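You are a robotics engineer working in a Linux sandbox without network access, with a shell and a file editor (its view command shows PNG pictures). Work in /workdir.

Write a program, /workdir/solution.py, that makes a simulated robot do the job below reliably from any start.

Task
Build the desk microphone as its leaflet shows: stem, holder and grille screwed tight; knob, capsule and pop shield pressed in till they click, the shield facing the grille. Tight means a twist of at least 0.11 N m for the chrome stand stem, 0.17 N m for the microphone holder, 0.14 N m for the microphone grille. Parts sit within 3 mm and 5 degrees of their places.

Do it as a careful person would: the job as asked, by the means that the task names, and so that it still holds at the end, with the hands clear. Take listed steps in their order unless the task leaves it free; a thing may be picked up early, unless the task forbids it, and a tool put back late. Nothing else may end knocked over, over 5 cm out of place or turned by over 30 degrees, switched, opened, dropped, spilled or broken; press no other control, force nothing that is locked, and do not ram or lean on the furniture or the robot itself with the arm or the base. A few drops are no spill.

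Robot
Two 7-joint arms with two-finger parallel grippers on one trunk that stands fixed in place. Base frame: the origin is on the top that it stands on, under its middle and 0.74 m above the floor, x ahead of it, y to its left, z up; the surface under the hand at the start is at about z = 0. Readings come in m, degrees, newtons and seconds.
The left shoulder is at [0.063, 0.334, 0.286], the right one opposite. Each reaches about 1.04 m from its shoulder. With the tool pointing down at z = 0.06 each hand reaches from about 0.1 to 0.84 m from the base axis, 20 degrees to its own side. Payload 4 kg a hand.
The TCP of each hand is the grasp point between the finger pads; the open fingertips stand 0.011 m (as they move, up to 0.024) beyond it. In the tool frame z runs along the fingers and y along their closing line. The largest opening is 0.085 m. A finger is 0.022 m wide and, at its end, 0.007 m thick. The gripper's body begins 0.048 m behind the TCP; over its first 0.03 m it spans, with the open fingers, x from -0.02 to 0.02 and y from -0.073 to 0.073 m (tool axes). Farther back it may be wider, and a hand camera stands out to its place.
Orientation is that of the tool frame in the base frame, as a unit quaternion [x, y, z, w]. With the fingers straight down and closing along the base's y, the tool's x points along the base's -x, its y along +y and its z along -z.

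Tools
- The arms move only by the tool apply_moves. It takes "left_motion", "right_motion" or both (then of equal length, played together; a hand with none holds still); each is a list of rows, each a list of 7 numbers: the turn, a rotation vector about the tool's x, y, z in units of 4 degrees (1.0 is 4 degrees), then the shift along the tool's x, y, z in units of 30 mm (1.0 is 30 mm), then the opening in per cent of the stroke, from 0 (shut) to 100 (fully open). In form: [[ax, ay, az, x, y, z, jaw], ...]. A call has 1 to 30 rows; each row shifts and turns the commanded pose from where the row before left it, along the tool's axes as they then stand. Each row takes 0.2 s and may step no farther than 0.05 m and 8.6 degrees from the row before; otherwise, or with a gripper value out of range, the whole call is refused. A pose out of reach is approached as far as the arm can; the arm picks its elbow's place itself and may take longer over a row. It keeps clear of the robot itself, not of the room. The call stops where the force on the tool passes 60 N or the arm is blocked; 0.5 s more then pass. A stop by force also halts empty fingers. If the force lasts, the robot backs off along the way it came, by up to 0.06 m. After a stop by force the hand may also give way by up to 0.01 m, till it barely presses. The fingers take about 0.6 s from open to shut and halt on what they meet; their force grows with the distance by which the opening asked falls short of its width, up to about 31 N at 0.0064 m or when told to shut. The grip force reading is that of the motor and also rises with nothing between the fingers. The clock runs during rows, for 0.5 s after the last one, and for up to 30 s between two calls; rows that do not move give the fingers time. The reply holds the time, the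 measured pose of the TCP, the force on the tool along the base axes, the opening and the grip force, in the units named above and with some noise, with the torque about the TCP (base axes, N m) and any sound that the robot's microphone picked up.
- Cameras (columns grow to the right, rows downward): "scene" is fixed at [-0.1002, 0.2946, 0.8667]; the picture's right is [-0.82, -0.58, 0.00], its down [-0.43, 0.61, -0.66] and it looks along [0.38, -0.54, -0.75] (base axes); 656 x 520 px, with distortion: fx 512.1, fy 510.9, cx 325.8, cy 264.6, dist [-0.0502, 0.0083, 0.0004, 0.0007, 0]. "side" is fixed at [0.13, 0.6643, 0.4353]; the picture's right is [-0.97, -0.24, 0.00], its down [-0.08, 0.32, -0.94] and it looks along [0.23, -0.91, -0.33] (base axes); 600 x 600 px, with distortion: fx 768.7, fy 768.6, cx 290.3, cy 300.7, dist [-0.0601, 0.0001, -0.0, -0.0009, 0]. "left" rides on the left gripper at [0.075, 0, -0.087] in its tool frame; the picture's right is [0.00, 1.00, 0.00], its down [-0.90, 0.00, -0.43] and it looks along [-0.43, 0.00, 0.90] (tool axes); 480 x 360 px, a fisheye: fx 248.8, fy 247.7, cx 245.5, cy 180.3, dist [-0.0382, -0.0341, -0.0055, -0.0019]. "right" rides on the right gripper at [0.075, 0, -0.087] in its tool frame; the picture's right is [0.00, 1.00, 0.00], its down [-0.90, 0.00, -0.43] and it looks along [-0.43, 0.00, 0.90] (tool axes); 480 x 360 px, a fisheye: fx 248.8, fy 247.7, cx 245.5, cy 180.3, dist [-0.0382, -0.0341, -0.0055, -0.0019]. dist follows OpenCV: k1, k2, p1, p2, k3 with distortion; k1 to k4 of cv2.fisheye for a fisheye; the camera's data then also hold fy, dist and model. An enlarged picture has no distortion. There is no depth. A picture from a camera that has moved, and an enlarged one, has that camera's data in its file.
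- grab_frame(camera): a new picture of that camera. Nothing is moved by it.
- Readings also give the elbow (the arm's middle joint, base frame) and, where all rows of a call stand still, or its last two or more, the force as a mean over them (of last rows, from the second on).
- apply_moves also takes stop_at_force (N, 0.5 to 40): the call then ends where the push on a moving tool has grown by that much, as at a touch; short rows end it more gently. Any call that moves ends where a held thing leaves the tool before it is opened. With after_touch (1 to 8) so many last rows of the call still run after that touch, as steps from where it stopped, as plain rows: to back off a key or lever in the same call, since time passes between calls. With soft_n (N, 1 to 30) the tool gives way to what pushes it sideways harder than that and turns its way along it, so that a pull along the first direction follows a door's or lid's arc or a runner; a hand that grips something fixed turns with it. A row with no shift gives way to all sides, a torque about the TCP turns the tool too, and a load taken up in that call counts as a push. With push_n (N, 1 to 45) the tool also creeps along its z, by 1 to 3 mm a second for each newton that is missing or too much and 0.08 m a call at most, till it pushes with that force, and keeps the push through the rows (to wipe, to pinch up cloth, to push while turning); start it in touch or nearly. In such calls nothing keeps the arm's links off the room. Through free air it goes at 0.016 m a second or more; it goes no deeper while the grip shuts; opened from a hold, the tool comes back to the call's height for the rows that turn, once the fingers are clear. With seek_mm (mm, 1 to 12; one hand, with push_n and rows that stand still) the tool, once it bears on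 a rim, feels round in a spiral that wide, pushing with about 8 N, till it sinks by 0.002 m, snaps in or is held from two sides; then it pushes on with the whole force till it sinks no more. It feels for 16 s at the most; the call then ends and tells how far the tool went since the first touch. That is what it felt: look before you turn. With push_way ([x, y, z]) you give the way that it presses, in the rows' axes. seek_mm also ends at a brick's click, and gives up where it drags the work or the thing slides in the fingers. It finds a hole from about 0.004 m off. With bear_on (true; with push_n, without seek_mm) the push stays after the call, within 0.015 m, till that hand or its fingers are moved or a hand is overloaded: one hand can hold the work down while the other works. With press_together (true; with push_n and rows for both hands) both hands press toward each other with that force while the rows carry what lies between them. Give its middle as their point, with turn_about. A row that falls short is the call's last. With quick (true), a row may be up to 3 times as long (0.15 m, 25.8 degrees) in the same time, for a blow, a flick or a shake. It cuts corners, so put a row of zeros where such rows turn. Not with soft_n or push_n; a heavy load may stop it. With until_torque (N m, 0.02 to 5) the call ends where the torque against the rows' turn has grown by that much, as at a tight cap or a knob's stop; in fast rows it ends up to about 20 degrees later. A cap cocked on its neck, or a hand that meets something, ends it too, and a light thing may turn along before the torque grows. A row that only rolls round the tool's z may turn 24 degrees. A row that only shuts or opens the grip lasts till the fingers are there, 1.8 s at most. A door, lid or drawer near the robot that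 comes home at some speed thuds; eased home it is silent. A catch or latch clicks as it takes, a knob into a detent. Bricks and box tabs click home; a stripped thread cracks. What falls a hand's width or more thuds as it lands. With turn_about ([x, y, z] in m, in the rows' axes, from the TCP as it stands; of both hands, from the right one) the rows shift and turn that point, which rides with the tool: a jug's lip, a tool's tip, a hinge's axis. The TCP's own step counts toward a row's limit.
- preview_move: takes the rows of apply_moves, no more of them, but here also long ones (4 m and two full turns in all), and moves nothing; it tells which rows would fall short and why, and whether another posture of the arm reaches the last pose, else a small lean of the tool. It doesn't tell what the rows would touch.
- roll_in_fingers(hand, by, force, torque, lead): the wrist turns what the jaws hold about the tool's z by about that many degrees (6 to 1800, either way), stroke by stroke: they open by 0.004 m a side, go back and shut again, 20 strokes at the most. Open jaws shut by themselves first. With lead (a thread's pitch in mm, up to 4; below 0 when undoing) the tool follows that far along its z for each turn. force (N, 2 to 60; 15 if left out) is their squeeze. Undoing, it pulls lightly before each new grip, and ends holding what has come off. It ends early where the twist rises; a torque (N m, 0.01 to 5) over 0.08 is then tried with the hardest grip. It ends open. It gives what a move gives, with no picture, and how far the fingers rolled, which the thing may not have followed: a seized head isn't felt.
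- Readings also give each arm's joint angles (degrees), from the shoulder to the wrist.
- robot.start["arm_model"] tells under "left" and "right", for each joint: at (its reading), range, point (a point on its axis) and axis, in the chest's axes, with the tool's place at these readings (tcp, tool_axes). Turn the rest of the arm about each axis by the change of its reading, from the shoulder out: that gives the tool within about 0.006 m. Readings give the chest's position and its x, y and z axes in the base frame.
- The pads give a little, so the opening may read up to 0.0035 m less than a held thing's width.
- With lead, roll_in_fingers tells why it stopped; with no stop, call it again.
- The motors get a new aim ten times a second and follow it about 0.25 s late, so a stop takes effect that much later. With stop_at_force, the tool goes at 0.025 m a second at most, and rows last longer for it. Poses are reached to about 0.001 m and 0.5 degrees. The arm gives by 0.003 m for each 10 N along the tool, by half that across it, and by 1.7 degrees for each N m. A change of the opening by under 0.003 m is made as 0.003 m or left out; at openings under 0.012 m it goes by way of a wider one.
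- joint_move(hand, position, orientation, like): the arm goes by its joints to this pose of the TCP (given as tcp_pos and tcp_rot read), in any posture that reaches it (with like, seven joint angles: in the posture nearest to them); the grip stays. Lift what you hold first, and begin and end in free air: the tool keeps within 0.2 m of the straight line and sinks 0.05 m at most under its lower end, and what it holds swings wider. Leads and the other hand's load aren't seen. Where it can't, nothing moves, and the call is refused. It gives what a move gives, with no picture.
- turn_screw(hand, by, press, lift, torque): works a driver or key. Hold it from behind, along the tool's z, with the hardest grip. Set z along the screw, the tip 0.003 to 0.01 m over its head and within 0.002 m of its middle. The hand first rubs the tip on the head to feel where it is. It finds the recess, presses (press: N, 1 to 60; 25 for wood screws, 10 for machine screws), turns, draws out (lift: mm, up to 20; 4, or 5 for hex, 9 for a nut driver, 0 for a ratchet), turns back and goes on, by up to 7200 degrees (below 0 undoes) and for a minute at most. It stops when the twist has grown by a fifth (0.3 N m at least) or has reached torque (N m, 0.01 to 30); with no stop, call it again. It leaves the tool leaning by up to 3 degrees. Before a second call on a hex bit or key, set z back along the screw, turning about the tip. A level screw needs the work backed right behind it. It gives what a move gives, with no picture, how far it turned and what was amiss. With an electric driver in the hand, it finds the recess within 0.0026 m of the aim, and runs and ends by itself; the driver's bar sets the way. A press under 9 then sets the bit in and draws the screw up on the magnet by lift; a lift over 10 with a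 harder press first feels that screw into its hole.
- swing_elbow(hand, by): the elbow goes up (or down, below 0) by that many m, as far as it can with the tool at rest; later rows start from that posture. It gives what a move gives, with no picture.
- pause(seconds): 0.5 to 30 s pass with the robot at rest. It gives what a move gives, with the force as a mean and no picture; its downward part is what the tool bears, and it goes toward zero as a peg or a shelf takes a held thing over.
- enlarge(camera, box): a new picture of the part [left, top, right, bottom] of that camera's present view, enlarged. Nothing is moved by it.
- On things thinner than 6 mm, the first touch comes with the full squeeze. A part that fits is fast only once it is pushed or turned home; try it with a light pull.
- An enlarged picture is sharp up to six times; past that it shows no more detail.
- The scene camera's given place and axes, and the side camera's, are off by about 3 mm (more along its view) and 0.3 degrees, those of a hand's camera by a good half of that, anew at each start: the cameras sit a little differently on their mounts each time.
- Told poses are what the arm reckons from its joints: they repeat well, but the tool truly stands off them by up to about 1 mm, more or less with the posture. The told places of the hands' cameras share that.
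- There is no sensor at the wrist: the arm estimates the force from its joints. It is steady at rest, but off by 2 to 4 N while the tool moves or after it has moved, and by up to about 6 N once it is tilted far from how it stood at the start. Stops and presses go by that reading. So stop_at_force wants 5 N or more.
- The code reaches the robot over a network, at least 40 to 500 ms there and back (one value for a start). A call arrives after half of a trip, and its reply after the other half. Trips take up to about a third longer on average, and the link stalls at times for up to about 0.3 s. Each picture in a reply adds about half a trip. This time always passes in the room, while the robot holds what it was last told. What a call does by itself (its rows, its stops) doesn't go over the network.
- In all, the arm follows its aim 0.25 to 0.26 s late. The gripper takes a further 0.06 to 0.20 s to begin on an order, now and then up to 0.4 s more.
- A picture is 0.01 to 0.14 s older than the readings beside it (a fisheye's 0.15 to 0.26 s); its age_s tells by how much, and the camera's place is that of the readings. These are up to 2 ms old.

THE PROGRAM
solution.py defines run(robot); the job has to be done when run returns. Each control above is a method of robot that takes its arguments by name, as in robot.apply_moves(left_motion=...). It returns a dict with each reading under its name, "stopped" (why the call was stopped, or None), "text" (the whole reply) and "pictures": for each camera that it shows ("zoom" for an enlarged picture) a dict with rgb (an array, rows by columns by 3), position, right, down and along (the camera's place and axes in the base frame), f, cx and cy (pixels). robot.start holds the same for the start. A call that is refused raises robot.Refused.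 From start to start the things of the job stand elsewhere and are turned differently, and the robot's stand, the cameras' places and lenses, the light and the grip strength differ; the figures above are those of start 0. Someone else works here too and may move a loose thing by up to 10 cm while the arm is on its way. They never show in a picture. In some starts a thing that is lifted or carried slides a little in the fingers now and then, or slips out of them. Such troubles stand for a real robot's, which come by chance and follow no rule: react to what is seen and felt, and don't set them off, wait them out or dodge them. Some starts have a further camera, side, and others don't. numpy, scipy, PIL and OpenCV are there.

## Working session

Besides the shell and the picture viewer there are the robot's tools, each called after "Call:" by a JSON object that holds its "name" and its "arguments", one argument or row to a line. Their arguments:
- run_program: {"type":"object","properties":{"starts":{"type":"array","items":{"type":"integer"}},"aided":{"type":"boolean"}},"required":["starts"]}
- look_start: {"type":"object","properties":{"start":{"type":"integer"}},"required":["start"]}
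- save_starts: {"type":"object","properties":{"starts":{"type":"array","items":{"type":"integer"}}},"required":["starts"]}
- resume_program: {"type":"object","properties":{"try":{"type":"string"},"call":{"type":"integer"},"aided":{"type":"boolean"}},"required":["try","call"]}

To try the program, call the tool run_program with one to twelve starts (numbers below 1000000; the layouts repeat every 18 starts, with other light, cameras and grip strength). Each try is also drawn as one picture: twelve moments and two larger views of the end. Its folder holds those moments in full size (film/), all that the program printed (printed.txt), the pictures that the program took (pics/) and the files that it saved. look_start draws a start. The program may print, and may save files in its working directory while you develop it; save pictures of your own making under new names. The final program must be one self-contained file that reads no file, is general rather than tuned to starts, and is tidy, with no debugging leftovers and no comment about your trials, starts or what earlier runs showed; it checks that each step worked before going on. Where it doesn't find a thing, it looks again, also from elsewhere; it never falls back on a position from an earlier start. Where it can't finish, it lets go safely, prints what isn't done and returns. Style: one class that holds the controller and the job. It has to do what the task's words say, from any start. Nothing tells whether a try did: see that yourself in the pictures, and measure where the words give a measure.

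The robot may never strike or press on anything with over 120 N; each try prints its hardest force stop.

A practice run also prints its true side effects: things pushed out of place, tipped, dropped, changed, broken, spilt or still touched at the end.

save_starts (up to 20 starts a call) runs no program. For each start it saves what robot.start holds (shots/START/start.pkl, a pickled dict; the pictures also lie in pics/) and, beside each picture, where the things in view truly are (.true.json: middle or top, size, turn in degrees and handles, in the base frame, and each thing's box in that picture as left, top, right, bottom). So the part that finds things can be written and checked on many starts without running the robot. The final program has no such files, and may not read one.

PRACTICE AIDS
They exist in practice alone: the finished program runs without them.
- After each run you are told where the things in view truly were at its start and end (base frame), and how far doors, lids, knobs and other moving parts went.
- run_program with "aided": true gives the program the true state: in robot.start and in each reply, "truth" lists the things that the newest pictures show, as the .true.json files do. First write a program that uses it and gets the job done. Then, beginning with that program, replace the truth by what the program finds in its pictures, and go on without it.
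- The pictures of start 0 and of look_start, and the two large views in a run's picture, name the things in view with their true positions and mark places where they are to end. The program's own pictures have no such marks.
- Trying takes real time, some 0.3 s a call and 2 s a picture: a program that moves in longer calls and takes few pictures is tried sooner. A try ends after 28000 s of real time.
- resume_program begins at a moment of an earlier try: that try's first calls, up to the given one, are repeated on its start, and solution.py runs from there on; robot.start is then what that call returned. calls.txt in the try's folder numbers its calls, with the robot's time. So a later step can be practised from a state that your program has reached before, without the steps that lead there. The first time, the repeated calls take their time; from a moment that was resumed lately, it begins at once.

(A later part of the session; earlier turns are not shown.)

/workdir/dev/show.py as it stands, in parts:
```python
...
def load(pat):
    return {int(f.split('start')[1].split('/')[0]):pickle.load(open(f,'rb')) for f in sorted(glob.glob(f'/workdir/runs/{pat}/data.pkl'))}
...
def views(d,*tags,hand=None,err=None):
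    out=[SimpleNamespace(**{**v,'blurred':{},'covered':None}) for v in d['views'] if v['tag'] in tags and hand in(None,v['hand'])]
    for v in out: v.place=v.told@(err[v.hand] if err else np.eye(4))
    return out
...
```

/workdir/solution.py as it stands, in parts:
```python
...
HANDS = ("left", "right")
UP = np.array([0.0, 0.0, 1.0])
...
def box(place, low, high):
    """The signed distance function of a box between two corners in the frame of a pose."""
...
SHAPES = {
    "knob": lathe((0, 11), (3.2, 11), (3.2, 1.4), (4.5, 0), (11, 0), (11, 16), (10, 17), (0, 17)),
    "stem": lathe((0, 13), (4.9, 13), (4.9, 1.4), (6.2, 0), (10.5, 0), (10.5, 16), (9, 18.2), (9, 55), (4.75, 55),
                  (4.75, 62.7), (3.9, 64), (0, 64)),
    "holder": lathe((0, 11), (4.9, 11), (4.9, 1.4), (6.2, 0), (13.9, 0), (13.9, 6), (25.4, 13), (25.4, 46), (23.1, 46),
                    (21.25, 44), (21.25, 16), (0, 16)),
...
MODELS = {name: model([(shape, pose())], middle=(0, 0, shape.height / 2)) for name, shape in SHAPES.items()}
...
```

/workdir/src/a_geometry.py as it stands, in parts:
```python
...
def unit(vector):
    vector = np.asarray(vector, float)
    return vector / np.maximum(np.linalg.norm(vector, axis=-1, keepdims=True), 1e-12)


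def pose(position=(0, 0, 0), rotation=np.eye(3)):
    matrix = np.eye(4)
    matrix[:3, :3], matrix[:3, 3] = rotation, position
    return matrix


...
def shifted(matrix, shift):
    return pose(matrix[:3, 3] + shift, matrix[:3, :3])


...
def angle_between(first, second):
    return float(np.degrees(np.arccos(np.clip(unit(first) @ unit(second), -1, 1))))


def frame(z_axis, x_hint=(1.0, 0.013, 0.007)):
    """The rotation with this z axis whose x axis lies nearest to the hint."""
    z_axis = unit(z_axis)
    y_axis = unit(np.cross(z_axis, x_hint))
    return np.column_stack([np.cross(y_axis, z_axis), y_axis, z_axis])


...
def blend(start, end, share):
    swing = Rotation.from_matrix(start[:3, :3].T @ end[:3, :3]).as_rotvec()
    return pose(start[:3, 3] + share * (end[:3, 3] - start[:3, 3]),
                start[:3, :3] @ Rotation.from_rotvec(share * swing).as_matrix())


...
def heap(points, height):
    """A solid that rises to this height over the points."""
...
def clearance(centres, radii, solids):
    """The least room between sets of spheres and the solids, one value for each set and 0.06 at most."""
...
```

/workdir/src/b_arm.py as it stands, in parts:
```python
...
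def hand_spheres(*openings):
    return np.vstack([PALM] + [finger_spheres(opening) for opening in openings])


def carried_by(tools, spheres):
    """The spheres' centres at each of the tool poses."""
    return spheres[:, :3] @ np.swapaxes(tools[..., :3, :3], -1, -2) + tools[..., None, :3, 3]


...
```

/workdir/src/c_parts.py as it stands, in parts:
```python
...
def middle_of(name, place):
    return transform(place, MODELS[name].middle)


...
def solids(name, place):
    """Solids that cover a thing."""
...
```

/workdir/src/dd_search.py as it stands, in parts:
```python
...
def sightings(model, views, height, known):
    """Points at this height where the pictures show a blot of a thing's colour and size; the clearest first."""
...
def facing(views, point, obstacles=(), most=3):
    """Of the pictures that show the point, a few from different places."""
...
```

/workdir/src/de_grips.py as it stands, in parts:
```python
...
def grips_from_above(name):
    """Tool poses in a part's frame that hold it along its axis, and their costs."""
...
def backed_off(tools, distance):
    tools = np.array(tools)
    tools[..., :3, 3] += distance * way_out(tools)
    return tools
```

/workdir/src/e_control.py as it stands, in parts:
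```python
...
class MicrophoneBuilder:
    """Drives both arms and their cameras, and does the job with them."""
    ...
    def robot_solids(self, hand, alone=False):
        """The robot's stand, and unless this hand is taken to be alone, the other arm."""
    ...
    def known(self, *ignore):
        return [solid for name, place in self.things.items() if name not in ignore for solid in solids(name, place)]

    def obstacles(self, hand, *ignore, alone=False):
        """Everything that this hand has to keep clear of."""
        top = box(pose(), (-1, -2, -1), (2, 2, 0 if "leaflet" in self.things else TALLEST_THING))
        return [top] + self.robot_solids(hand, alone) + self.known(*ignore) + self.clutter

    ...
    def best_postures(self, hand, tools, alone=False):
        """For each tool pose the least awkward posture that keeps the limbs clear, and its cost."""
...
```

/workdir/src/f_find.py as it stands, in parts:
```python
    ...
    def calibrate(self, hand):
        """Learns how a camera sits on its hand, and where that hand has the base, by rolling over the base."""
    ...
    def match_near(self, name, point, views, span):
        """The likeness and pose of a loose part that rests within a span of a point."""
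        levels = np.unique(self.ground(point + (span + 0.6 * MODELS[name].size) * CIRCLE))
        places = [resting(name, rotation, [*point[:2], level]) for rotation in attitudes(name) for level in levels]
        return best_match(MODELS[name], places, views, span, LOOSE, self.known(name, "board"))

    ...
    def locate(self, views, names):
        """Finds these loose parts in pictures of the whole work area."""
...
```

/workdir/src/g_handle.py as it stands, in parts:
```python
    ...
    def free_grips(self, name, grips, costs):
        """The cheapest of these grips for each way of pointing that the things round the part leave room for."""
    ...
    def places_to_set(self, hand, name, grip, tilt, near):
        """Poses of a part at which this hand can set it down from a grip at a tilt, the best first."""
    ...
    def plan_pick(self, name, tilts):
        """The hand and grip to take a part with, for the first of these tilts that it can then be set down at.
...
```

```bash
cd /workdir; cat src/f_find.py src/g_handle.py; cat dev/build.py dev/show.py; cat /tmp/t14.py
```

```text
    def overview(self, way=0):
        """Pictures of the whole work area from four places high above it, with the cameras on this side."""
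        views = []
        for hand in sorted(HANDS, key=lambda hand: abs(self.tool(hand)[1, 3])):
            self.use(hand)
            for y in {"left": (0.33, 0.08), "right": (-0.17, -0.42)}[hand]:
                stations = [pose((x, y, 0.44), pointing_down(way)) for x in (0.34, 0.39)]
                if self.reach(hand, stations, [0, 5]) is not None:
                    views += [self.shoot(hand, np.array([x, y + aside, 0]), 0.17) for x in (0.17, 0.42) for aside in (-0.12, 0.12)]
        return [view for view in views if view]

    def calibrate(self, hand):
        """Learns how a camera sits on its hand, and where that hand has the base, by rolling over the base."""
        self.use(hand)
        base, views = self.things["base"], []
        over = [pose(base[:3, 3] + height * UP, pointing_down(way)) for height in (0.16, 0.2) for way in range(0, 360, 30)]
        require(self.reach(hand, over, np.repeat([0, 3], 12)) is not None, f"the {hand} hand cannot get over the base")
        for wrist in np.sign(self.joints(hand)[6] + 0.01) * np.array([120, 0, -120]):
            if self.roll(hand, wrist):
                views.append(self.shoot(hand, middle_of("base", base), 0.1))
        require(len(views) > 1, f"the {hand} wrist has no room to roll over the base")
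        for coarsest in (0.0008, 0.0003):
            base = fit(MODELS["base"], base, views, (0.002, 0.002, 0.0003, 0.001, 0.001, 0.01),
                       mount_spread=(0.0015,) * 3 + (0.003,) * 3, coarsest=coarsest)
        require(likeness(MODELS["base"], base, views) > SURE, f"the {hand} camera does not see the base clearly")
        self.mount_error[hand], self.base_for[hand] = inverse(views[0].told) @ views[0].place, base

    def survey(self):
        """Finds the leaflet, the base, its board and the parts, and calibrates both cameras."""
        views = []
        for way in (0, 90, 270):
            views += self.overview(way)
            seen, leaflet = find_leaflet(views)
            found, base = find_base(views, solids("leaflet", leaflet)) if seen > LIKELY else (0, None)
            if found > SURE:
                break
        require(found > SURE, "the leaflet and the base are not to be seen")
        board = fit(MODELS["board"], base @ pose(-BASE_ON_BOARD), views, STANDING)
        cloth = find_cloth(views)
        self.clutter = [heap(cloth, 0.05)] if len(cloth) > 10 else []
        self.things.update(leaflet=leaflet, wall=shifted(pose(), (board[0, 3] + 0.4, 0, 0)), base=base, board=board)
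        self.locate(views, ["shield", *SHAPES])
        for hand in sorted(HANDS, key=lambda hand: abs(self.tool(hand)[1, 3])):
            self.calibrate(hand)

    def ground(self, points):
        """The height of what a thing would rest on at these points."""
        on_board = (np.abs(transform(inverse(self.things["board"]), points)[..., :2]) < (0.115, 0.3)).all(-1)
        on_base = np.linalg.norm((points - self.things["base"][:3, 3])[..., :2], axis=-1) < 0.08
        return on_board * BOARD_TOP + on_base * BASE_TOP

    def match_near(self, name, point, views, span):
        """The likeness and pose of a loose part that rests within a span of a point."""
        levels = np.unique(self.ground(point + (span + 0.6 * MODELS[name].size) * CIRCLE))
        places = [resting(name, rotation, [*point[:2], level]) for rotation in attitudes(name) for level in levels]
        return best_match(MODELS[name], places, views, span, LOOSE, self.known(name, "board"))

    def match_anywhere(self, name, views):
        if name == "shield":
            place = self.things["board"] @ pose(STAND_AT)
            shown = [view for height in (0.04, DISC_AT) for view in facing(views, transform(place, height * UP), most=2)]
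            place = fit(MODELS[name], place, shown, (0.003, 0.003, 0.001, 0.03, 0.03, 0.15), coarsest=0.001)
            return likeness(MODELS[name], place, shown) if shown else 0.0, place
        known = self.known(name, "board", "wall")
        masks = known if name == "holder" else self.known(name, "board", "wall", "base")
        best = (0.0, None)
        for point in sightings(MODELS[name], views, 0.006 + 0.7 * SHAPES[name].radius, masks)[:5]:
            shown = facing(views, point, self.known(name, "board", "wall", "base"))
            if shown and best[0] < 0.5:
                best = max(best, self.match_near(name, point, shown, 0.012 + 0.5 * MODELS[name].size), key=lambda e: e[0])
        return best

    def locate(self, views, names):
        """Finds these loose parts in pictures of the whole work area."""
        for name in names:
            self.things.pop(name, None)
        for name in names:
            seen, place = self.match_anywhere(name, views)
            if seen > LIKELY:
                self.things[name] = place

    def look_round(self, wanted):
        """Finds all loose parts anew, and looks from other sides until the wanted one is among them."""
        loose = [name for name in ["shield", *SHAPES] if name not in self.fitted]
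        for way in (0, 180, 90, 270):
            self.locate(self.overview(way), loose)
            if wanted in self.things:
                return
        require(False, f"the {wanted} is not to be seen")

    def vantages(self, name, views):
        """Tool poses from which a camera sees all of a part, well away from where these pictures were taken."""
        middle, size = middle_of(name, self.things[name]), MODELS[name].size
        marks, blinds = middle + 0.6 * min(size, 0.03) * CIRCLE[::4], self.obstacles("left", name, "board", alone=True)[1:]
        tools, costs = [], []
        for height, lead, way in product((0.1, 0.14, 0.19, 0.26), (0, -0.075, 0.06), range(0, 360, 30)):
            tool = pose(middle + (height + 0.5 * size) * UP + lead * heading(way), pointing_down(way))
            eye = (tool @ CAMERA_MOUNT)[:3, 3]
            if all(angle_between(eye - middle, view.place[:3, 3] - middle) > 22 for view in views):
                tools.append(tool)
                costs.append(15 * height + 10 * abs(lead) + 2 * hidden(eye, marks, blinds).sum())
        return np.array(tools), np.array(costs)

    def examine(self, name):
        """Looks at a loose part closely from two sides; tells whether it and its neighbours are still there."""
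        tools, costs = self.vantages(name, [])
        hand = min(HANDS, key=lambda hand: (self.best_postures(hand, tools[::5], alone=True)[1] + costs[::5]).min())
        self.use(hand)
        self.set_jaws(hand, FULL_OPENING)
        middle, views, wide = middle_of(name, self.things[name]), [], []
        for _ in range(2):
            if self.reach(hand, *self.vantages(name, views)) is not None:
                views.append(self.shoot(hand, middle, MODELS[name].size + 0.02))
                wide.append(self.shoot(hand, middle, 0.16))
        require(views, f"no camera can get near the {name}")
        seen, place = self.match_near(name, middle, views, 0.018)
        if seen > SURE:
            self.things[name] = self.squared(name, place, views)
        return seen > SURE and all(self.still_there(other, wide) for other in SHAPES if other != name)

    def squared(self, name, place, views):
        """A part's pose, set level on the ground where the pictures agree that it rests so."""
        tilt, middle = angle_between(place[:3, 2], UP), middle_of(name, place)
        level = min((0, BOARD_TOP, BOARD_TOP + BASE_TOP), key=lambda z: abs(middle[2] - depth_below(name, place[:3, :3]) - z))
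        if min(tilt, 180 - tilt) < 4 and abs(middle[2] - MODELS[name].middle[2] - level) < 0.003:
            place = resting(name, frame(np.sign(place[2, 2]) * UP), np.array([*middle[:2], level]))
            return fit(MODELS[name], place, views, (0.001, 0.001, 0.0003, 1e-4, 1e-4, 1e-4), coarsest=0.0002)
        return pose(place[:3, 3], frame(place[:3, 2], UP))

    def still_there(self, name, views):
        """False if pictures that show all of a loose part's place do not show the part."""
        if name in self.fitted or name not in self.things:
            return True
        model, place, blinds = MODELS[name], self.things[name], self.known(name, "board", "base")
        marks = transform(place, model.inside[::6])
        views = [view for view in views if in_sight(view, project(view, marks)).all()
                 and not hidden(view.place[:3, 3], marks, blinds + view.robot).any()]
        return not views or likeness(model, fit(model, place, views, LOOSE, coarsest=0.0006), views) > 0.1

    # ------------------------------------------------------------ picking up and setting down

    def free_grips(self, name, grips, costs):
        """The cheapest of these grips for each way of pointing that the things round the part leave room for."""
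        width, obstacles = GRIPS[name].width, self.obstacles("left", name, alone=True)
        spheres, tools = hand_spheres(width, width + FINGER_ROOM), self.things[name] @ grips
        centres, fingers = carried_by(tools, spheres), slice(len(PALM), None)
        room = np.minimum(clearance(centres[:, fingers], spheres[fingers, 3], obstacles),
                          clearance(centres[:, :len(PALM)], PALM[:, 3], obstacles) - 0.005)
        costs = np.where(room > 0.001, costs + 300 * np.maximum(0.004 - room, 0) + 30 * np.maximum(0.02 - room, 0), np.inf)
        order = np.argsort(costs)[:np.isfinite(costs).sum()]
        order = order[np.sort(np.unique(grips[order, :3, :3].round(3).reshape(-1, 9) + 0.0, axis=0, return_index=True)[1])]
        for distance in (0.015, 0.035, HOVER):
            room = clearance(carried_by(backed_off(tools[order], distance), spheres), spheres[:, 3], obstacles)
            order = order[room > distance / 5]
        return grips[order[:60]], costs[order[:60]]

    def free_spots(self, name, near):
        """Level places with room round them, the handiest first."""
        grid = np.stack(np.meshgrid(np.arange(0.17, 0.48, 0.02), np.arange(-0.5, 0.45, 0.02), [0.0]), -1).reshape(-1, 3)
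        grid[:, 2] = self.ground(grid)
        level = (self.ground(grid[:, None] + (MODELS[name].size + 0.008) * CIRCLE) == grid[:, 2:]).all(1)
        solids_round = self.obstacles("left", name, "board", alone=True)[1:] + solids("board", self.things["board"])[1:]
        room = clearance(grid[:, None] + [[0, 0, 0.012], [0, 0, 0.05]], 0.045, solids_round)
        cost = (30 * (0.06 - room) + 1.5 * np.linalg.norm(grid - near, axis=1)
                + 2 * np.linalg.norm(grid - self.things["base"][:3, 3], axis=1))
        spots = []
        for spot in grid[np.argsort(np.where(level & (room > 0), cost, np.inf))[:(level & (room > 0)).sum()]]:
            if len(spots) < 6 and all(np.linalg.norm(spot - other) > 0.06 for other in spots):
                spots.append(spot)
        return spots

    def places_to_set(self, hand, name, grip, tilt, near):
        """Poses of a part at which this hand can set it down from a grip at a tilt, the best first."""
        rotation = frame(standing_way(grip, tilt), (0.01, 1, 0.02)).T
        spots = self.free_spots(name, near)
        places = np.array([resting(name, turn(UP, way) @ rotation, spot) for spot in spots for way in range(0, 360, 20)])
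        spheres = hand_spheres(GRIPS[name].width + FINGER_ROOM)
        others = self.obstacles(hand, name, "board", alone=True)[1:] + solids("board", self.things["board"])[1:]
        room = clearance(carried_by(places @ grip, spheres), spheres[:, 3], others)
        cost = np.repeat(np.arange(len(spots)) * 0.2, 18) + np.where(room > 0.015, 30 * (0.06 - room), np.inf)
        cost += self.best_postures(hand, places @ grip, alone=True)[1]
        if tilt == 90:
            next_grip = pose(MODELS[name].middle, pointing_down(0)) @ pose(rotation=turn((0, 1, 0), 45))
            tools = np.array([pose(place[:3, 3], frame(place[:3, 2], -UP)) @ next_grip for place in places])
            room = clearance(carried_by(tools, PALM), PALM[:, 3], others)
            cost += np.where(room > 0.02, np.minimum(*[self.best_postures(side, tools, alone=True)[1] for side in HANDS]), np.inf)
        return places[np.argsort(cost)[:np.isfinite(cost).sum()]]

    def plan_pick(self, name, tilts):
        """The hand and grip to take a part with, for the first of these tilts that it can then be set down at.

        A tilt of None stands for the grip from above with which the part is fitted.
        """
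        place = self.things[name]
        for tilt in tilts:
            if tilt is None and angle_between(place[:3, 2], UP) > 35:
                continue
            grips, costs = self.free_grips(name, *(grips_from_above(name) if tilt is None else leaning_grips(name, place, tilt)))
            options = []
            for hand in HANDS if len(grips) else ():
                joints, cost = self.best_postures(hand, backed_off(place @ grips, HOVER), alone=True)
                below, reached = solve_joints(self.arms[hand], place @ grips, joints)
                cost += costs + np.where(reached, strain(self.arms[hand], below), np.inf)
                options += [(cost[k], hand, grips[k], joints[k]) for k in np.flatnonzero(np.isfinite(cost))]
            for _, hand, grip, joints in sorted(options, key=lambda option: option[0])[:8]:
                if tilt is None or len(self.places_to_set(hand, name, grip, tilt, place[:3, 3])):
                    yield hand, grip, joints, tilt

    def pick(self, name, tilts=(None, 0, 90, 180)):
        """Takes a loose part and lifts it; tells with which hand, and for which of the tilts."""
        for hand, grip, joints, tilt in self.plan_pick(name, tilts):
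            self.use(hand)
            self.set_jaws(hand, min(GRIPS[name].width + FINGER_ROOM, FULL_OPENING))
            if self.travel(hand, backed_off(self.things[name] @ grip, HOVER), joints):
                self.take(hand, name, grip)
                return hand, tilt
        return None, None

    def take(self, hand, name, grip):
        """From over a part: looks once more, closes the pads on it and lifts it."""
        model, place = MODELS[name], self.things[name]
        views = [self.shoot(hand, middle_of(name, place), model.size + 0.012)]
        place = fit(model, place, views, (0.0015, 0.0015, 0.0002, 0.002, 0.002, 0.01), coarsest=0.0003)
        require(likeness(model, place, views) > LIKELY, f"the {name} is no longer where it was")
        tool = place @ grip
        self.line(hand, backed_off(tool, HOVER))
        require(self.line(hand, tool, stop_at_force=8), f"the fingers met something on their way round the {name}")
        self.trim(hand, tool)
        before = self.tool(hand)
        self.set_jaws(hand, 0)
        self.settle()
        require(-0.005 < self.width(hand) - GRIPS[name].width < 0.003, f"the pads did not close on the {name}")
        held = inverse(before) @ place
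        self.load[hand] = SimpleNamespace(name=name, place=shifted(held, [0, -middle_of(name, held)[1], 0]))
        del self.things[name]
        self.line(hand, backed_off(self.aim[hand], HOVER), speed=0.1)
        self.check_load(hand)

    def check_load(self, hand):
        """Sees how the part sits in the fingers now."""
        load = self.load[hand]
        model = MODELS[load.name]
        self.settle()
        if self.width(hand) < GRIPS[load.name].width - 0.006:
            self.load[hand] = None
        require(self.load[hand], f"the {load.name} slipped out of the fingers")
        view = self.shoot(hand, middle_of(load.name, self.tool(hand) @ load.place), model.size + 0.012)
        place = fit(model, view.tool @ load.place, [view], (0.001, 0.0003, 0.001, 0.003, 0.02, 0.003), view.tool[:3, :3])
        load.seen, load.place = likeness(model, place, [view]), inverse(view.tool) @ place

    def set_down(self, hand, tilt):
        """Sets the held part down at a free spot, with its axis at this tilt, and draws back."""
        load = self.load[hand]
        places = self.places_to_set(hand, load.name, inverse(load.place), tilt, self.tool(hand)[:3, 3])[:12]
        chosen = self.reach(hand, backed_off(places @ inverse(load.place), 0.04), np.arange(len(places)), 0.012) if len(places) else None
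        require(chosen is not None, f"there is no free spot for the {load.name}")
        self.check_load(hand)
        tool = places[chosen] @ inverse(load.place)
        self.line(hand, backed_off(tool, 0.03))
        if not self.line(hand, tool, stop_at_force=6):
            self.line(hand, shifted(self.tool(hand), 0.0005 * UP))
        self.settle()
        self.things[load.name], self.load[hand] = places[chosen], None
        self.set_jaws(hand, GRIPS[load.name].width + FINGER_ROOM)
        self.line(hand, backed_off(self.aim[hand], HOVER), speed=0.08)

    def fetch(self, name):
        """Gets a part into a hand, held from above; a part that lies otherwise is first stood up."""
        for _ in range(8):
            if name not in self.things or not self.examine(name):
                self.look_round(name)
                continue
            hand, tilt = self.pick(name)
            require(hand, f"no hand finds room round the {name}")
            if tilt is None:
                return hand
            self.set_down(hand, tilt)
        require(False, f"the {name} does not come to stand where it can be taken")
import sys,glob
src=''.join(open(f).read() for f in sorted(glob.glob('/workdir/src/[a-y]*_*.py')))
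tail=open(sys.argv[1]).read() if len(sys.argv)>1 else open('/workdir/src/z_run.py').read()
open('/workdir/solution.py','w').write(src+tail)
import pickle, numpy as np, cv2, glob
def load(pat):
    return {int(f.split('start')[1].split('/')[0]):pickle.load(open(f,'rb')) for f in sorted(glob.glob(f'/workdir/runs/{pat}/data.pkl'))}
def mont(ims,n,S,out='/tmp/a.png',labels=None):
    ims=[cv2.resize(i,(S,S),interpolation=cv2.INTER_AREA if i.shape[0]>S else cv2.INTER_CUBIC) for i in ims]
    if labels:
        for i,l in zip(ims,labels): cv2.putText(i,str(l),(3,14),0,0.45,(255,255,0),1)
    while len(ims)%n: ims.append(ims[0]*0)
    cv2.imwrite(out,np.vstack([np.hstack(ims[i:i+n]) for i in range(0,len(ims),n)])[...,::-1])
def src():
    g={}
    exec(compile(''.join(open(f).read() for f in sorted(glob.glob('/workdir/src/[a-y]*_*.py'))),'src','exec'),g); return g
globals().update({k:v for k,v in src().items() if not k.startswith('__')})
np.set_printoptions(precision=3,suppress=True,linewidth=170)
def views(d,*tags,hand=None,err=None):
    out=[SimpleNamespace(**{**v,'blurred':{},'covered':None}) for v in d['views'] if v['tag'] in tags and hand in(None,v['hand'])]
    for v in out: v.place=v.told@(err[v.hand] if err else np.eye(4))
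    return out
def draw(v,m,place,S=1,spacing=0.001,col=(0,255,0),im=None,crop=None):
    if im is None: im=cv2.resize(v.rgb,None,fx=S,fy=S,interpolation=cv2.INTER_CUBIC)
    P,u,n=outline(m,place,v,spacing)
    for p in (u+0.5)*S-0.5: cv2.circle(im,tuple(np.round(p*16).astype(int)),10,col,-1,cv2.LINE_AA,4)
    if crop:
        c=(project(v,transform(place,m.middle))*S).astype(int); h=int(crop/pixel_size(v,place[:3,3])*S)
        im=cv2.getRectSubPix(im,(2*h,2*h),(float(c[0]),float(c[1])))
    return im
# offline: survey + planning on saved data
import sys,time; sys.path.insert(0,'/workdir/dev')
from show import *
D=load('00[78]*'); E=pickle.load(open('/workdir/dev/err.pkl','rb')); half=int(sys.argv[1]); out={}
for s,d in list(D.items())[half::2]:
    b=MicrophoneBuilder(SimpleNamespace(start=pickle.load(open(f'/workdir/shots/{s%18}/start.pkl','rb')))); T=d['truth']; V=views(d,'survey'); t0=time.time()
    for v in V: v.robot=b.robot_solids(v.hand,True)+[box(pose((0.2,-0.66 if v.hand=='left' else 0.66,0.4)),(-0.09,-0.09,-0.02),(0.09,0.09,0.1))]
    b.overview=lambda way:V; b.calibrate=lambda h:None; b.survey(); line=f'{s}: {time.time()-t0:.0f}s '
    for n in ['shield',*SHAPES]:
        if n not in b.things: line+=f'{n} MISSING | '; continue
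        P=b.things[n]; e=np.linalg.norm(middle_of(n,P)-T[n]['centre'])*1000; dt=angle_between(P[:3,2],UP)-T[n]['tilt']
        if e>7 or abs(dt)>7: line+=f'{n} {e:.0f} {dt:.0f} | '
    print(line,len(b.clutter),flush=True); out[s]=b.things,[c.corners for c in b.clutter]
pickle.dump(out,open(f'/tmp/things{half}.pkl','wb'))
```

```bash
cd /workdir; cat > /tmp/t15.py <<'E'
import sys,time; sys.path.insert(0,'/workdir/dev')
from show import *
D=load('00[78]*'); E=pickle.load(open('/workdir/dev/err.pkl','rb')); TH={**pickle.load(open('/tmp/things0.pkl','rb')),**pickle.load(open('/tmp/things1.pkl','rb'))}
for s in map(int,sys.argv[1:]):
    d=D[s]
    b=MicrophoneBuilder(SimpleNamespace(start=pickle.load(open(f'/workdir/shots/{s%18}/start.pkl','rb')))); T=d['truth']; V=views(d,'survey',err=E[s])
    for v in V: v.robot=b.robot_solids(v.hand,True)+[box(pose((0.2,-0.66 if v.hand=='left' else 0.66,0.4)),(-0.09,-0.09,-0.02),(0.09,0.09,0.1))]
    b.things=dict(TH[s][0]); old=b.things.pop('stem',None)
    print(s,'truth',T['stem']['centre'],'old',None if old is None else middle_of('stem',old),'base',b.things['base'][:3,3])
    for masks in (b.known('board','wall'),b.known('board','wall','base')):
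      line=''
      for p in sightings(MODELS['stem'],V,0.013,masks)[:6]:
        shown=facing(V,p,b.known('board','wall','base'))
        sc,pl=b.match_near('stem',p,shown,0.012+0.5*MODELS['stem'].size) if shown else (0,None)
        line+=f" [{np.linalg.norm(p-T['stem']['centre'])*1000:.0f} {sc:.2f} {-1 if pl is None else np.linalg.norm(middle_of('stem',pl)-T['stem']['centre'])*1000:.0f}]"
      print(line,flush=True)
E
(OMP_NUM_THREADS=1 python3 /tmp/t15.py 10 24 27 32 > /tmp/o0 2>&1 &  OMP_NUM_THREADS=1 python3 /tmp/t15.py 34 1 23 33 > /tmp/o1 2>&1; wait); cat /tmp/o0 /tmp/o1
```

```text
10 truth [0.421, -0.264, 0.01] old [ 0.282 -0.064  0.028] base [ 0.287 -0.15   0.012]
 [9 0.43 4] [762 0.17 757] [845 0.00 -1] [797 0.14 765] [168 0.18 178] [147 0.16 167]
 [122 0.13 129] [228 0.13 240] [196 0.00 -1] [166 0.15 131] [9 0.43 4] [104 0.13 117]
24 truth [0.21, 0.145, 0.021] old [0.355 0.032 0.032] base [ 0.337 -0.051  0.014]
 [10 0.43 2] [617 0.00 -1] [401 0.19 416] [480 0.14 490] [476 0.19 492] [344 0.06 331]
 [188 0.15 181] [161 0.19 169] [290 0.21 304] [260 0.13 292] [287 0.17 298] [305 0.17 314]
27 truth [0.189, 0.026, 0.016] old [ 0.347 -0.233  0.031] base [ 0.333 -0.149  0.012]
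 [18 0.40 1] [17 0.40 1] [616 0.18 624] [522 0.19 536] [535 0.03 543] [678 0.00 -1]
 [160 0.00 -1] [230 0.11 256] [306 0.21 306] [247 0.00 -1] [192 0.17 190] [18 0.40 1]
32 truth [0.1, 0.185, 0.01] old [ 0.309 -0.082  0.029] base [0.286 0.    0.014]
 [6 0.40 2] [495 0.11 502] [341 0.06 331] [282 0.08 272] [503 0.07 507] [500 0.08 514]
 [329 0.18 339] [226 0.19 214] [201 0.18 207] [289 0.15 314] [271 0.12 246] [6 0.40 2]
34 truth [0.177, -0.109, 0.01] old [ 0.349 -0.083  0.041] base [ 0.335 -0.001  0.016]
 [5 0.40 1] [252 0.18 251] [262 0.09 259] [81 0.07 65] [192 0.16 195] [770 0.06 781]
 [126 0.13 130] [204 0.17 202] [211 0.17 214] [170 0.15 177] [251 0.14 273] [193 0.14 188]
1 truth [0.155, 0.146, 0.01] old [ 0.331 -0.085  0.031] base [0.338 0.    0.014]
 [128 0.00 -1] [7 0.37 1] [303 0.08 292] [459 0.21 435] [98 0.10 121] [422 0.20 434]
 [266 0.23 290] [235 0.16 262] [167 0.17 177] [128 0.00 -1] [207 0.20 185] [295 0.17 302]
23 truth [0.253, 0.279, 0.013] old [0.29  0.035 0.031] base [ 0.286 -0.048  0.012]
 [7 0.39 1] [463 0.17 460] [488 0.15 492] [349 0.16 361] [318 0.16 333] [588 0.15 601]
 [271 0.18 252] [403 0.20 413] [256 0.19 256] [380 0.16 400] [234 0.15 248] [390 0.20 413]
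33 truth [0.159, 0.066, 0.01] old None base [ 0.337 -0.001  0.011]
 [12 0.32 2] [505 0.08 472] [643 0.07 622] [577 0.10 573] [391 0.13 397] [438 0.09 451]
 [170 0.00 -1] [138 0.15 155] [255 0.14 267] [192 0.15 193] [232 0.12 248] [96 0.20 124]
```

```bash
cd /workdir; python3 - <<'E'
p='src/f_find.py'; s=open(p).read()
old=s[s.index('        known = self.known(name, "board", "wall")\n'):s.index('    def locate(')]
new='''        best, blinds = (0.0, None), self.known(name, "board", "wall", "base")
        for masks in (self.known(name, "board", "wall"), blinds):
            for point in sightings(MODELS[name], views, 0.006 + 0.7 * SHAPES[name].radius, masks)[:6]:
                shown = facing(views, point, blinds)
                if shown and best[0] < 0.38:
                    found = self.match_near(name, point, shown, 0.012 + 0.5 * MODELS[name].size)
                    best = max(best, found, key=lambda entry: entry[0])
            if best[0] > SURE:
                break
        return best

'''
s=s.replace(old,new)
s=s.replace('''            self.calibrate(hand)

''','''            self.calibrate(hand)
        self.things["base"] = blend(*self.base_for.values(), 0.5)
        self.things["board"] = shifted(board, [*(self.things["base"] - base)[:2, 3], -board[2, 3]])

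''',1)
open(p,'w').write(s)
p='/tmp/t14.py'; s=open(p).read()
s=s.replace("b.calibrate=lambda h:None;","b.calibrate=lambda h:b.base_for.update({h:shifted(b.things['base'],(0,0,0.012-b.things['base'][2,3]))});")
open(p,'w').write(s)
E
(OMP_NUM_THREADS=1 python3 /tmp/t14.py 0 > /tmp/o0 2>&1 &  OMP_NUM_THREADS=1 python3 /tmp/t14.py 1 > /tmp/o1 2>&1; wait); cat /tmp/o0 /tmp/o1
```

```text
0: 10s  1
10: 9s  1
4: 16s ring 6 20 |  1
21: 12s  1
24: 7s capsule 2 8 |  1
27: 10s  1
30: 11s shield 9 -0 | ring 20 18 |  1
32: 11s stem 9 -16 |  1
34: 12s grille 12 -1 |  1
1: 10s grille 10 -176 |  1
2: 9s  1
7: 11s ring 9 180 | stem 12 -18 |  1
23: 8s holder 7 0 |  1
26: 12s  1
29: 12s  1
31: 11s knob 2 8 |  1
33: 11s stem 7 13 |  1
35: 13s  1
```

```bash
cd /workdir; cat > /tmp/t16.py <<'E'
import sys,time; sys.path.insert(0,'/workdir/dev')
from show import *
D=load('00[78]*'); TH=pickle.load(open(f'/tmp/things{sys.argv[1]}.pkl','rb'))
for s in TH:
    b=MicrophoneBuilder(SimpleNamespace(start=pickle.load(open(f'/workdir/shots/{s%18}/start.pkl','rb')))); T=D[s]['truth']
    b.things=dict(TH[s][0]); b.clutter=[heap(c,0.05) for c in TH[s][1]]
    line=f'{s}: '; t0=time.time()
    for n in ['knob','stem','holder','body','ring','capsule','grille','shield']:
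        P=b.things[n]; 
        if n!='shield':
            mid=middle_of(n,P); tl=T[n]['tilt']; h=unit(P[:3,2]*[1,1,0]+1e-6)
            R=frame(np.cos(np.radians(tl))*UP+np.sin(np.radians(tl))*h); P=pose(np.array(T[n]['centre'])-R@MODELS[n].middle,R); b.things[n]=P
        steps=''
        for k in range(3):
            r=next(b.plan_pick(n,(None,0,90,180) if k==0 else (None,0)),None)
            if r is None: steps+='FAIL'; break
            hand,grip,joints,tilt=r
            steps+=hand[0]+('' if tilt is None else f'{tilt}>')
            if tilt is None: break
            b.things[n]=b.places_to_set(hand,n,grip,tilt,b.things[n][:3,3])[0]
        line+=f'{n[:4]} {steps} | '; del b.things[n]
    print(line,f'{time.time()-t0:.0f}s',flush=True)
E
(OMP_NUM_THREADS=1 python3 /tmp/t16.py 0 > /tmp/o0 2>&1 &  OMP_NUM_THREADS=1 python3 /tmp/t16.py 1 > /tmp/o1 2>&1; wait); cat /tmp/o0 /tmp/o1
```

```text
0: knob r0>r | stem FAIL | hold r | body l | ring l0>l | caps r | gril r0>l0>l0> | shie r |  4s
10: knob r90>FAIL | stem FAIL | hold r | body l | ring l0>l | caps l0>l | gril r0>l0>l0> | shie r |  5s
4: knob l | stem l90>r0>r | hold r | body r | ring l | caps l90>l0>l | gril l0>l | shie r |  3s
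21: knob r0>r | stem r90>l0>r0> | hold r | body l | ring l | caps l | gril l0>l | shie r |  3s
24: knob l | stem r0>l | hold r | body l90>r0>l | ring l | caps l | gril r0>l | shie r |  2s
27: knob l | stem r0>l0>l0> | hold r | body l0>r0>r0> | ring l | caps l0>l0>l0> | gril r0>r | shie r |  9s
30: knob l0>l | stem l90>r0>l | hold r | body r | ring r0>r | caps r0>r | gril r0>l | shie r |  4s
32: knob l | stem r90>r0>r | hold l | body r | ring r0>r | caps l | gril r90>l0>r | shie r |  3s
34: knob l | stem l90>r0>l | hold l | body r90>r0>l | ring r | caps l90>l0>r | gril r0>l | shie r |  4s
1: knob l | stem r90>r0>r | hold r | body r | ring l | caps l | gril l90>r0>l | shie r |  3s
2: knob r | stem r90>r0>r | hold r | body r0>r | ring r | caps r | gril l90>r0>l | shie r |  3s
7: knob l | stem r90>r0>r | hold l0>l | body r | ring l | caps l | gril r0>l | shie r |  2s
23: knob r0>l0>l0> | stem l0>r | hold l | body l0>r0>l0> | ring r | caps l0>r | gril l0>l | shie r |  6s
26: knob l | stem r90>l0>l | hold l | body r | ring r | caps l0>l | gril r0>l | shie r |  3s
29: knob r | stem r90>l0>l | hold r | body l | ring r | caps l0>l | gril r0>l | shie r |  3s
31: knob r0>l0>l0> | stem r90>l0>r | hold r | body l | ring r | caps l | gril r0>r | shie r |  3s
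33: knob l | stem l0>l | hold r | body l0>l0>l | ring r | caps l | gril r0>l | shie r |  3s
35: knob l | stem r90>r0>r | hold l | body l | ring r | caps r0>r | gril r0>l | shie r |  3s
```

```bash
cd /workdir; cat > /tmp/t17.py <<'E'
import sys,time; sys.path.insert(0,'/workdir/dev')
from show import *
D=load('00[78]*'); TH={**pickle.load(open('/tmp/things0.pkl','rb')),**pickle.load(open('/tmp/things1.pkl','rb'))}
def setup(s):
    b=MicrophoneBuilder(SimpleNamespace(start=pickle.load(open(f'/workdir/shots/{s%18}/start.pkl','rb')))); T=D[s]['truth']
    b.things=dict(TH[s][0]); b.clutter=[heap(c,0.05) for c in TH[s][1]]
    b.things['board'][2,3]=0; b.things['base'][2,3]=0.012
    for n in SHAPES:
        P=b.things[n]; tl=T[n]['tilt']; h=unit(P[:3,2]*[1,1,0]+1e-6)
        R=frame(np.cos(np.radians(tl))*UP+np.sin(np.radians(tl))*h); b.things[n]=pose(np.array(T[n]['centre'])-R@MODELS[n].middle,R)
    return b
if __name__=='__main__':
  for s,n in [(0,'knob'),(0,'ring'),(21,'knob'),(30,'knob'),(30,'ring'),(30,'capsule'),(23,'knob'),(31,'knob'),(27,'capsule'),(33,'body'),(10,'capsule')]:
    b=setup(s); P=b.things[n]; G,c=grips_from_above(n); g,cc=b.free_grips(n,G,c)
    w=GRIPS[n].width; sp=hand_spheres(w,w+FINGER_ROOM); cen=carried_by(P@G,sp)
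    print(s,n,P[:3,3],'tilt %.0f'%angle_between(P[:3,2],UP),len(g),'rooms',np.array([clearance(cen,sp[:,3],[o]).max() for o in b.obstacles('left',n,alone=True)]).min(),end=' ')
    if len(g): print([ (b.best_postures(h,backed_off(P@g,HOVER),alone=True)[1].min().round(1), b.best_postures(h,P@g,alone=True)[1].min().round(1)) for h in HANDS])
    else: print()
E
python3 /tmp/t17.py
```

```text
0 knob [ 0.453 -0.338  0.   ] tilt 0 0 rooms 0.007481003927881494 
0 ring [ 0.1   -0.044  0.   ] tilt 0 0 rooms 0.0005047227678704226 
21 knob [ 0.392 -0.298  0.013] tilt 0 0 rooms -0.012669109156315882 
30 knob [ 0.287 -0.263  0.   ] tilt 0 0 rooms -1.2919865529981145e-05 
30 ring [0.253 0.416 0.   ] tilt 0 16 rooms 0.006649999999999993 [(np.float64(inf), np.float64(inf)), (np.float64(inf), np.float64(inf))]
30 capsule [ 0.365 -0.115  0.012] tilt 0 0 rooms 0.003402731405156685 
23 knob [ 0.282 -0.231  0.013] tilt 0 0 rooms -0.00032350666713037296 
31 knob [ 0.366 -0.348  0.013] tilt 0 0 rooms -0.011660623553299304 
27 capsule [ 0.159 -0.334  0.001] tilt 0 0 rooms -0.00983818530742283 
33 body [0.445 0.233 0.021] tilt 90 0 rooms -0.07900034557371466 
10 capsule [ 0.178 -0.428  0.012] tilt 0 19 rooms 0.015676491003203792 [(np.float64(inf), np.float64(inf)), (np.float64(inf), np.float64(inf))]
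```

```bash
cd /workdir; cat > /tmp/t18.py <<'E'
import sys; sys.path.insert(0,'/tmp')
from t17 import *
def topmap(b,S=420,x0=0.0,y0=0.5,span=1.0):
    im=np.full((int(S*0.65),S,3),60,np.uint8)
    px=lambda p:np.column_stack([(y0-p[:,1])/span*S,(0.65-p[:,0])/span*S]).astype(np.int32)
    col=dict(board=(120,120,120),base=(0,0,0),leaflet=(230,230,230),shield=(255,0,255),ring=(255,120,0),knob=(255,60,0),body=(0,180,180),capsule=(255,220,0),holder=(20,20,90),grille=(180,180,200),stem=(150,255,150))
    for n in ['leaflet','board','base','shield',*SHAPES]:
        if n in b.things:
          for so in solids(n,b.things[n]): cv2.fillConvexPoly(im,cv2.convexHull(px(so.corners)),col[n]); cv2.polylines(im,[cv2.convexHull(px(so.corners))],True,(200,200,200))
    for so in b.robot_solids('left',True)[:2]+b.robot_solids('left',True)[3:]: cv2.polylines(im,[cv2.convexHull(px(so.corners))],True,(255,0,0))
    for c in b.clutter:
        for p in px(c.corners): cv2.circle(im,tuple(map(int,p)),2,(0,0,255),-1)
    return im
ims=[]
for s in sorted(TH,key=lambda s:s%18):
    im=topmap(setup(s)); cv2.putText(im,f'{s%18} ({s})',(3,14),0,0.5,(255,255,0),1); ims.append(im)
ims+= [ims[0]*0]*2
cv2.imwrite('/tmp/a.png',np.vstack([np.hstack(ims[i:i+4]) for i in range(0,20,4)])[...,::-1])
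E
python3 /tmp/t18.py
```

```text
(no output)
```

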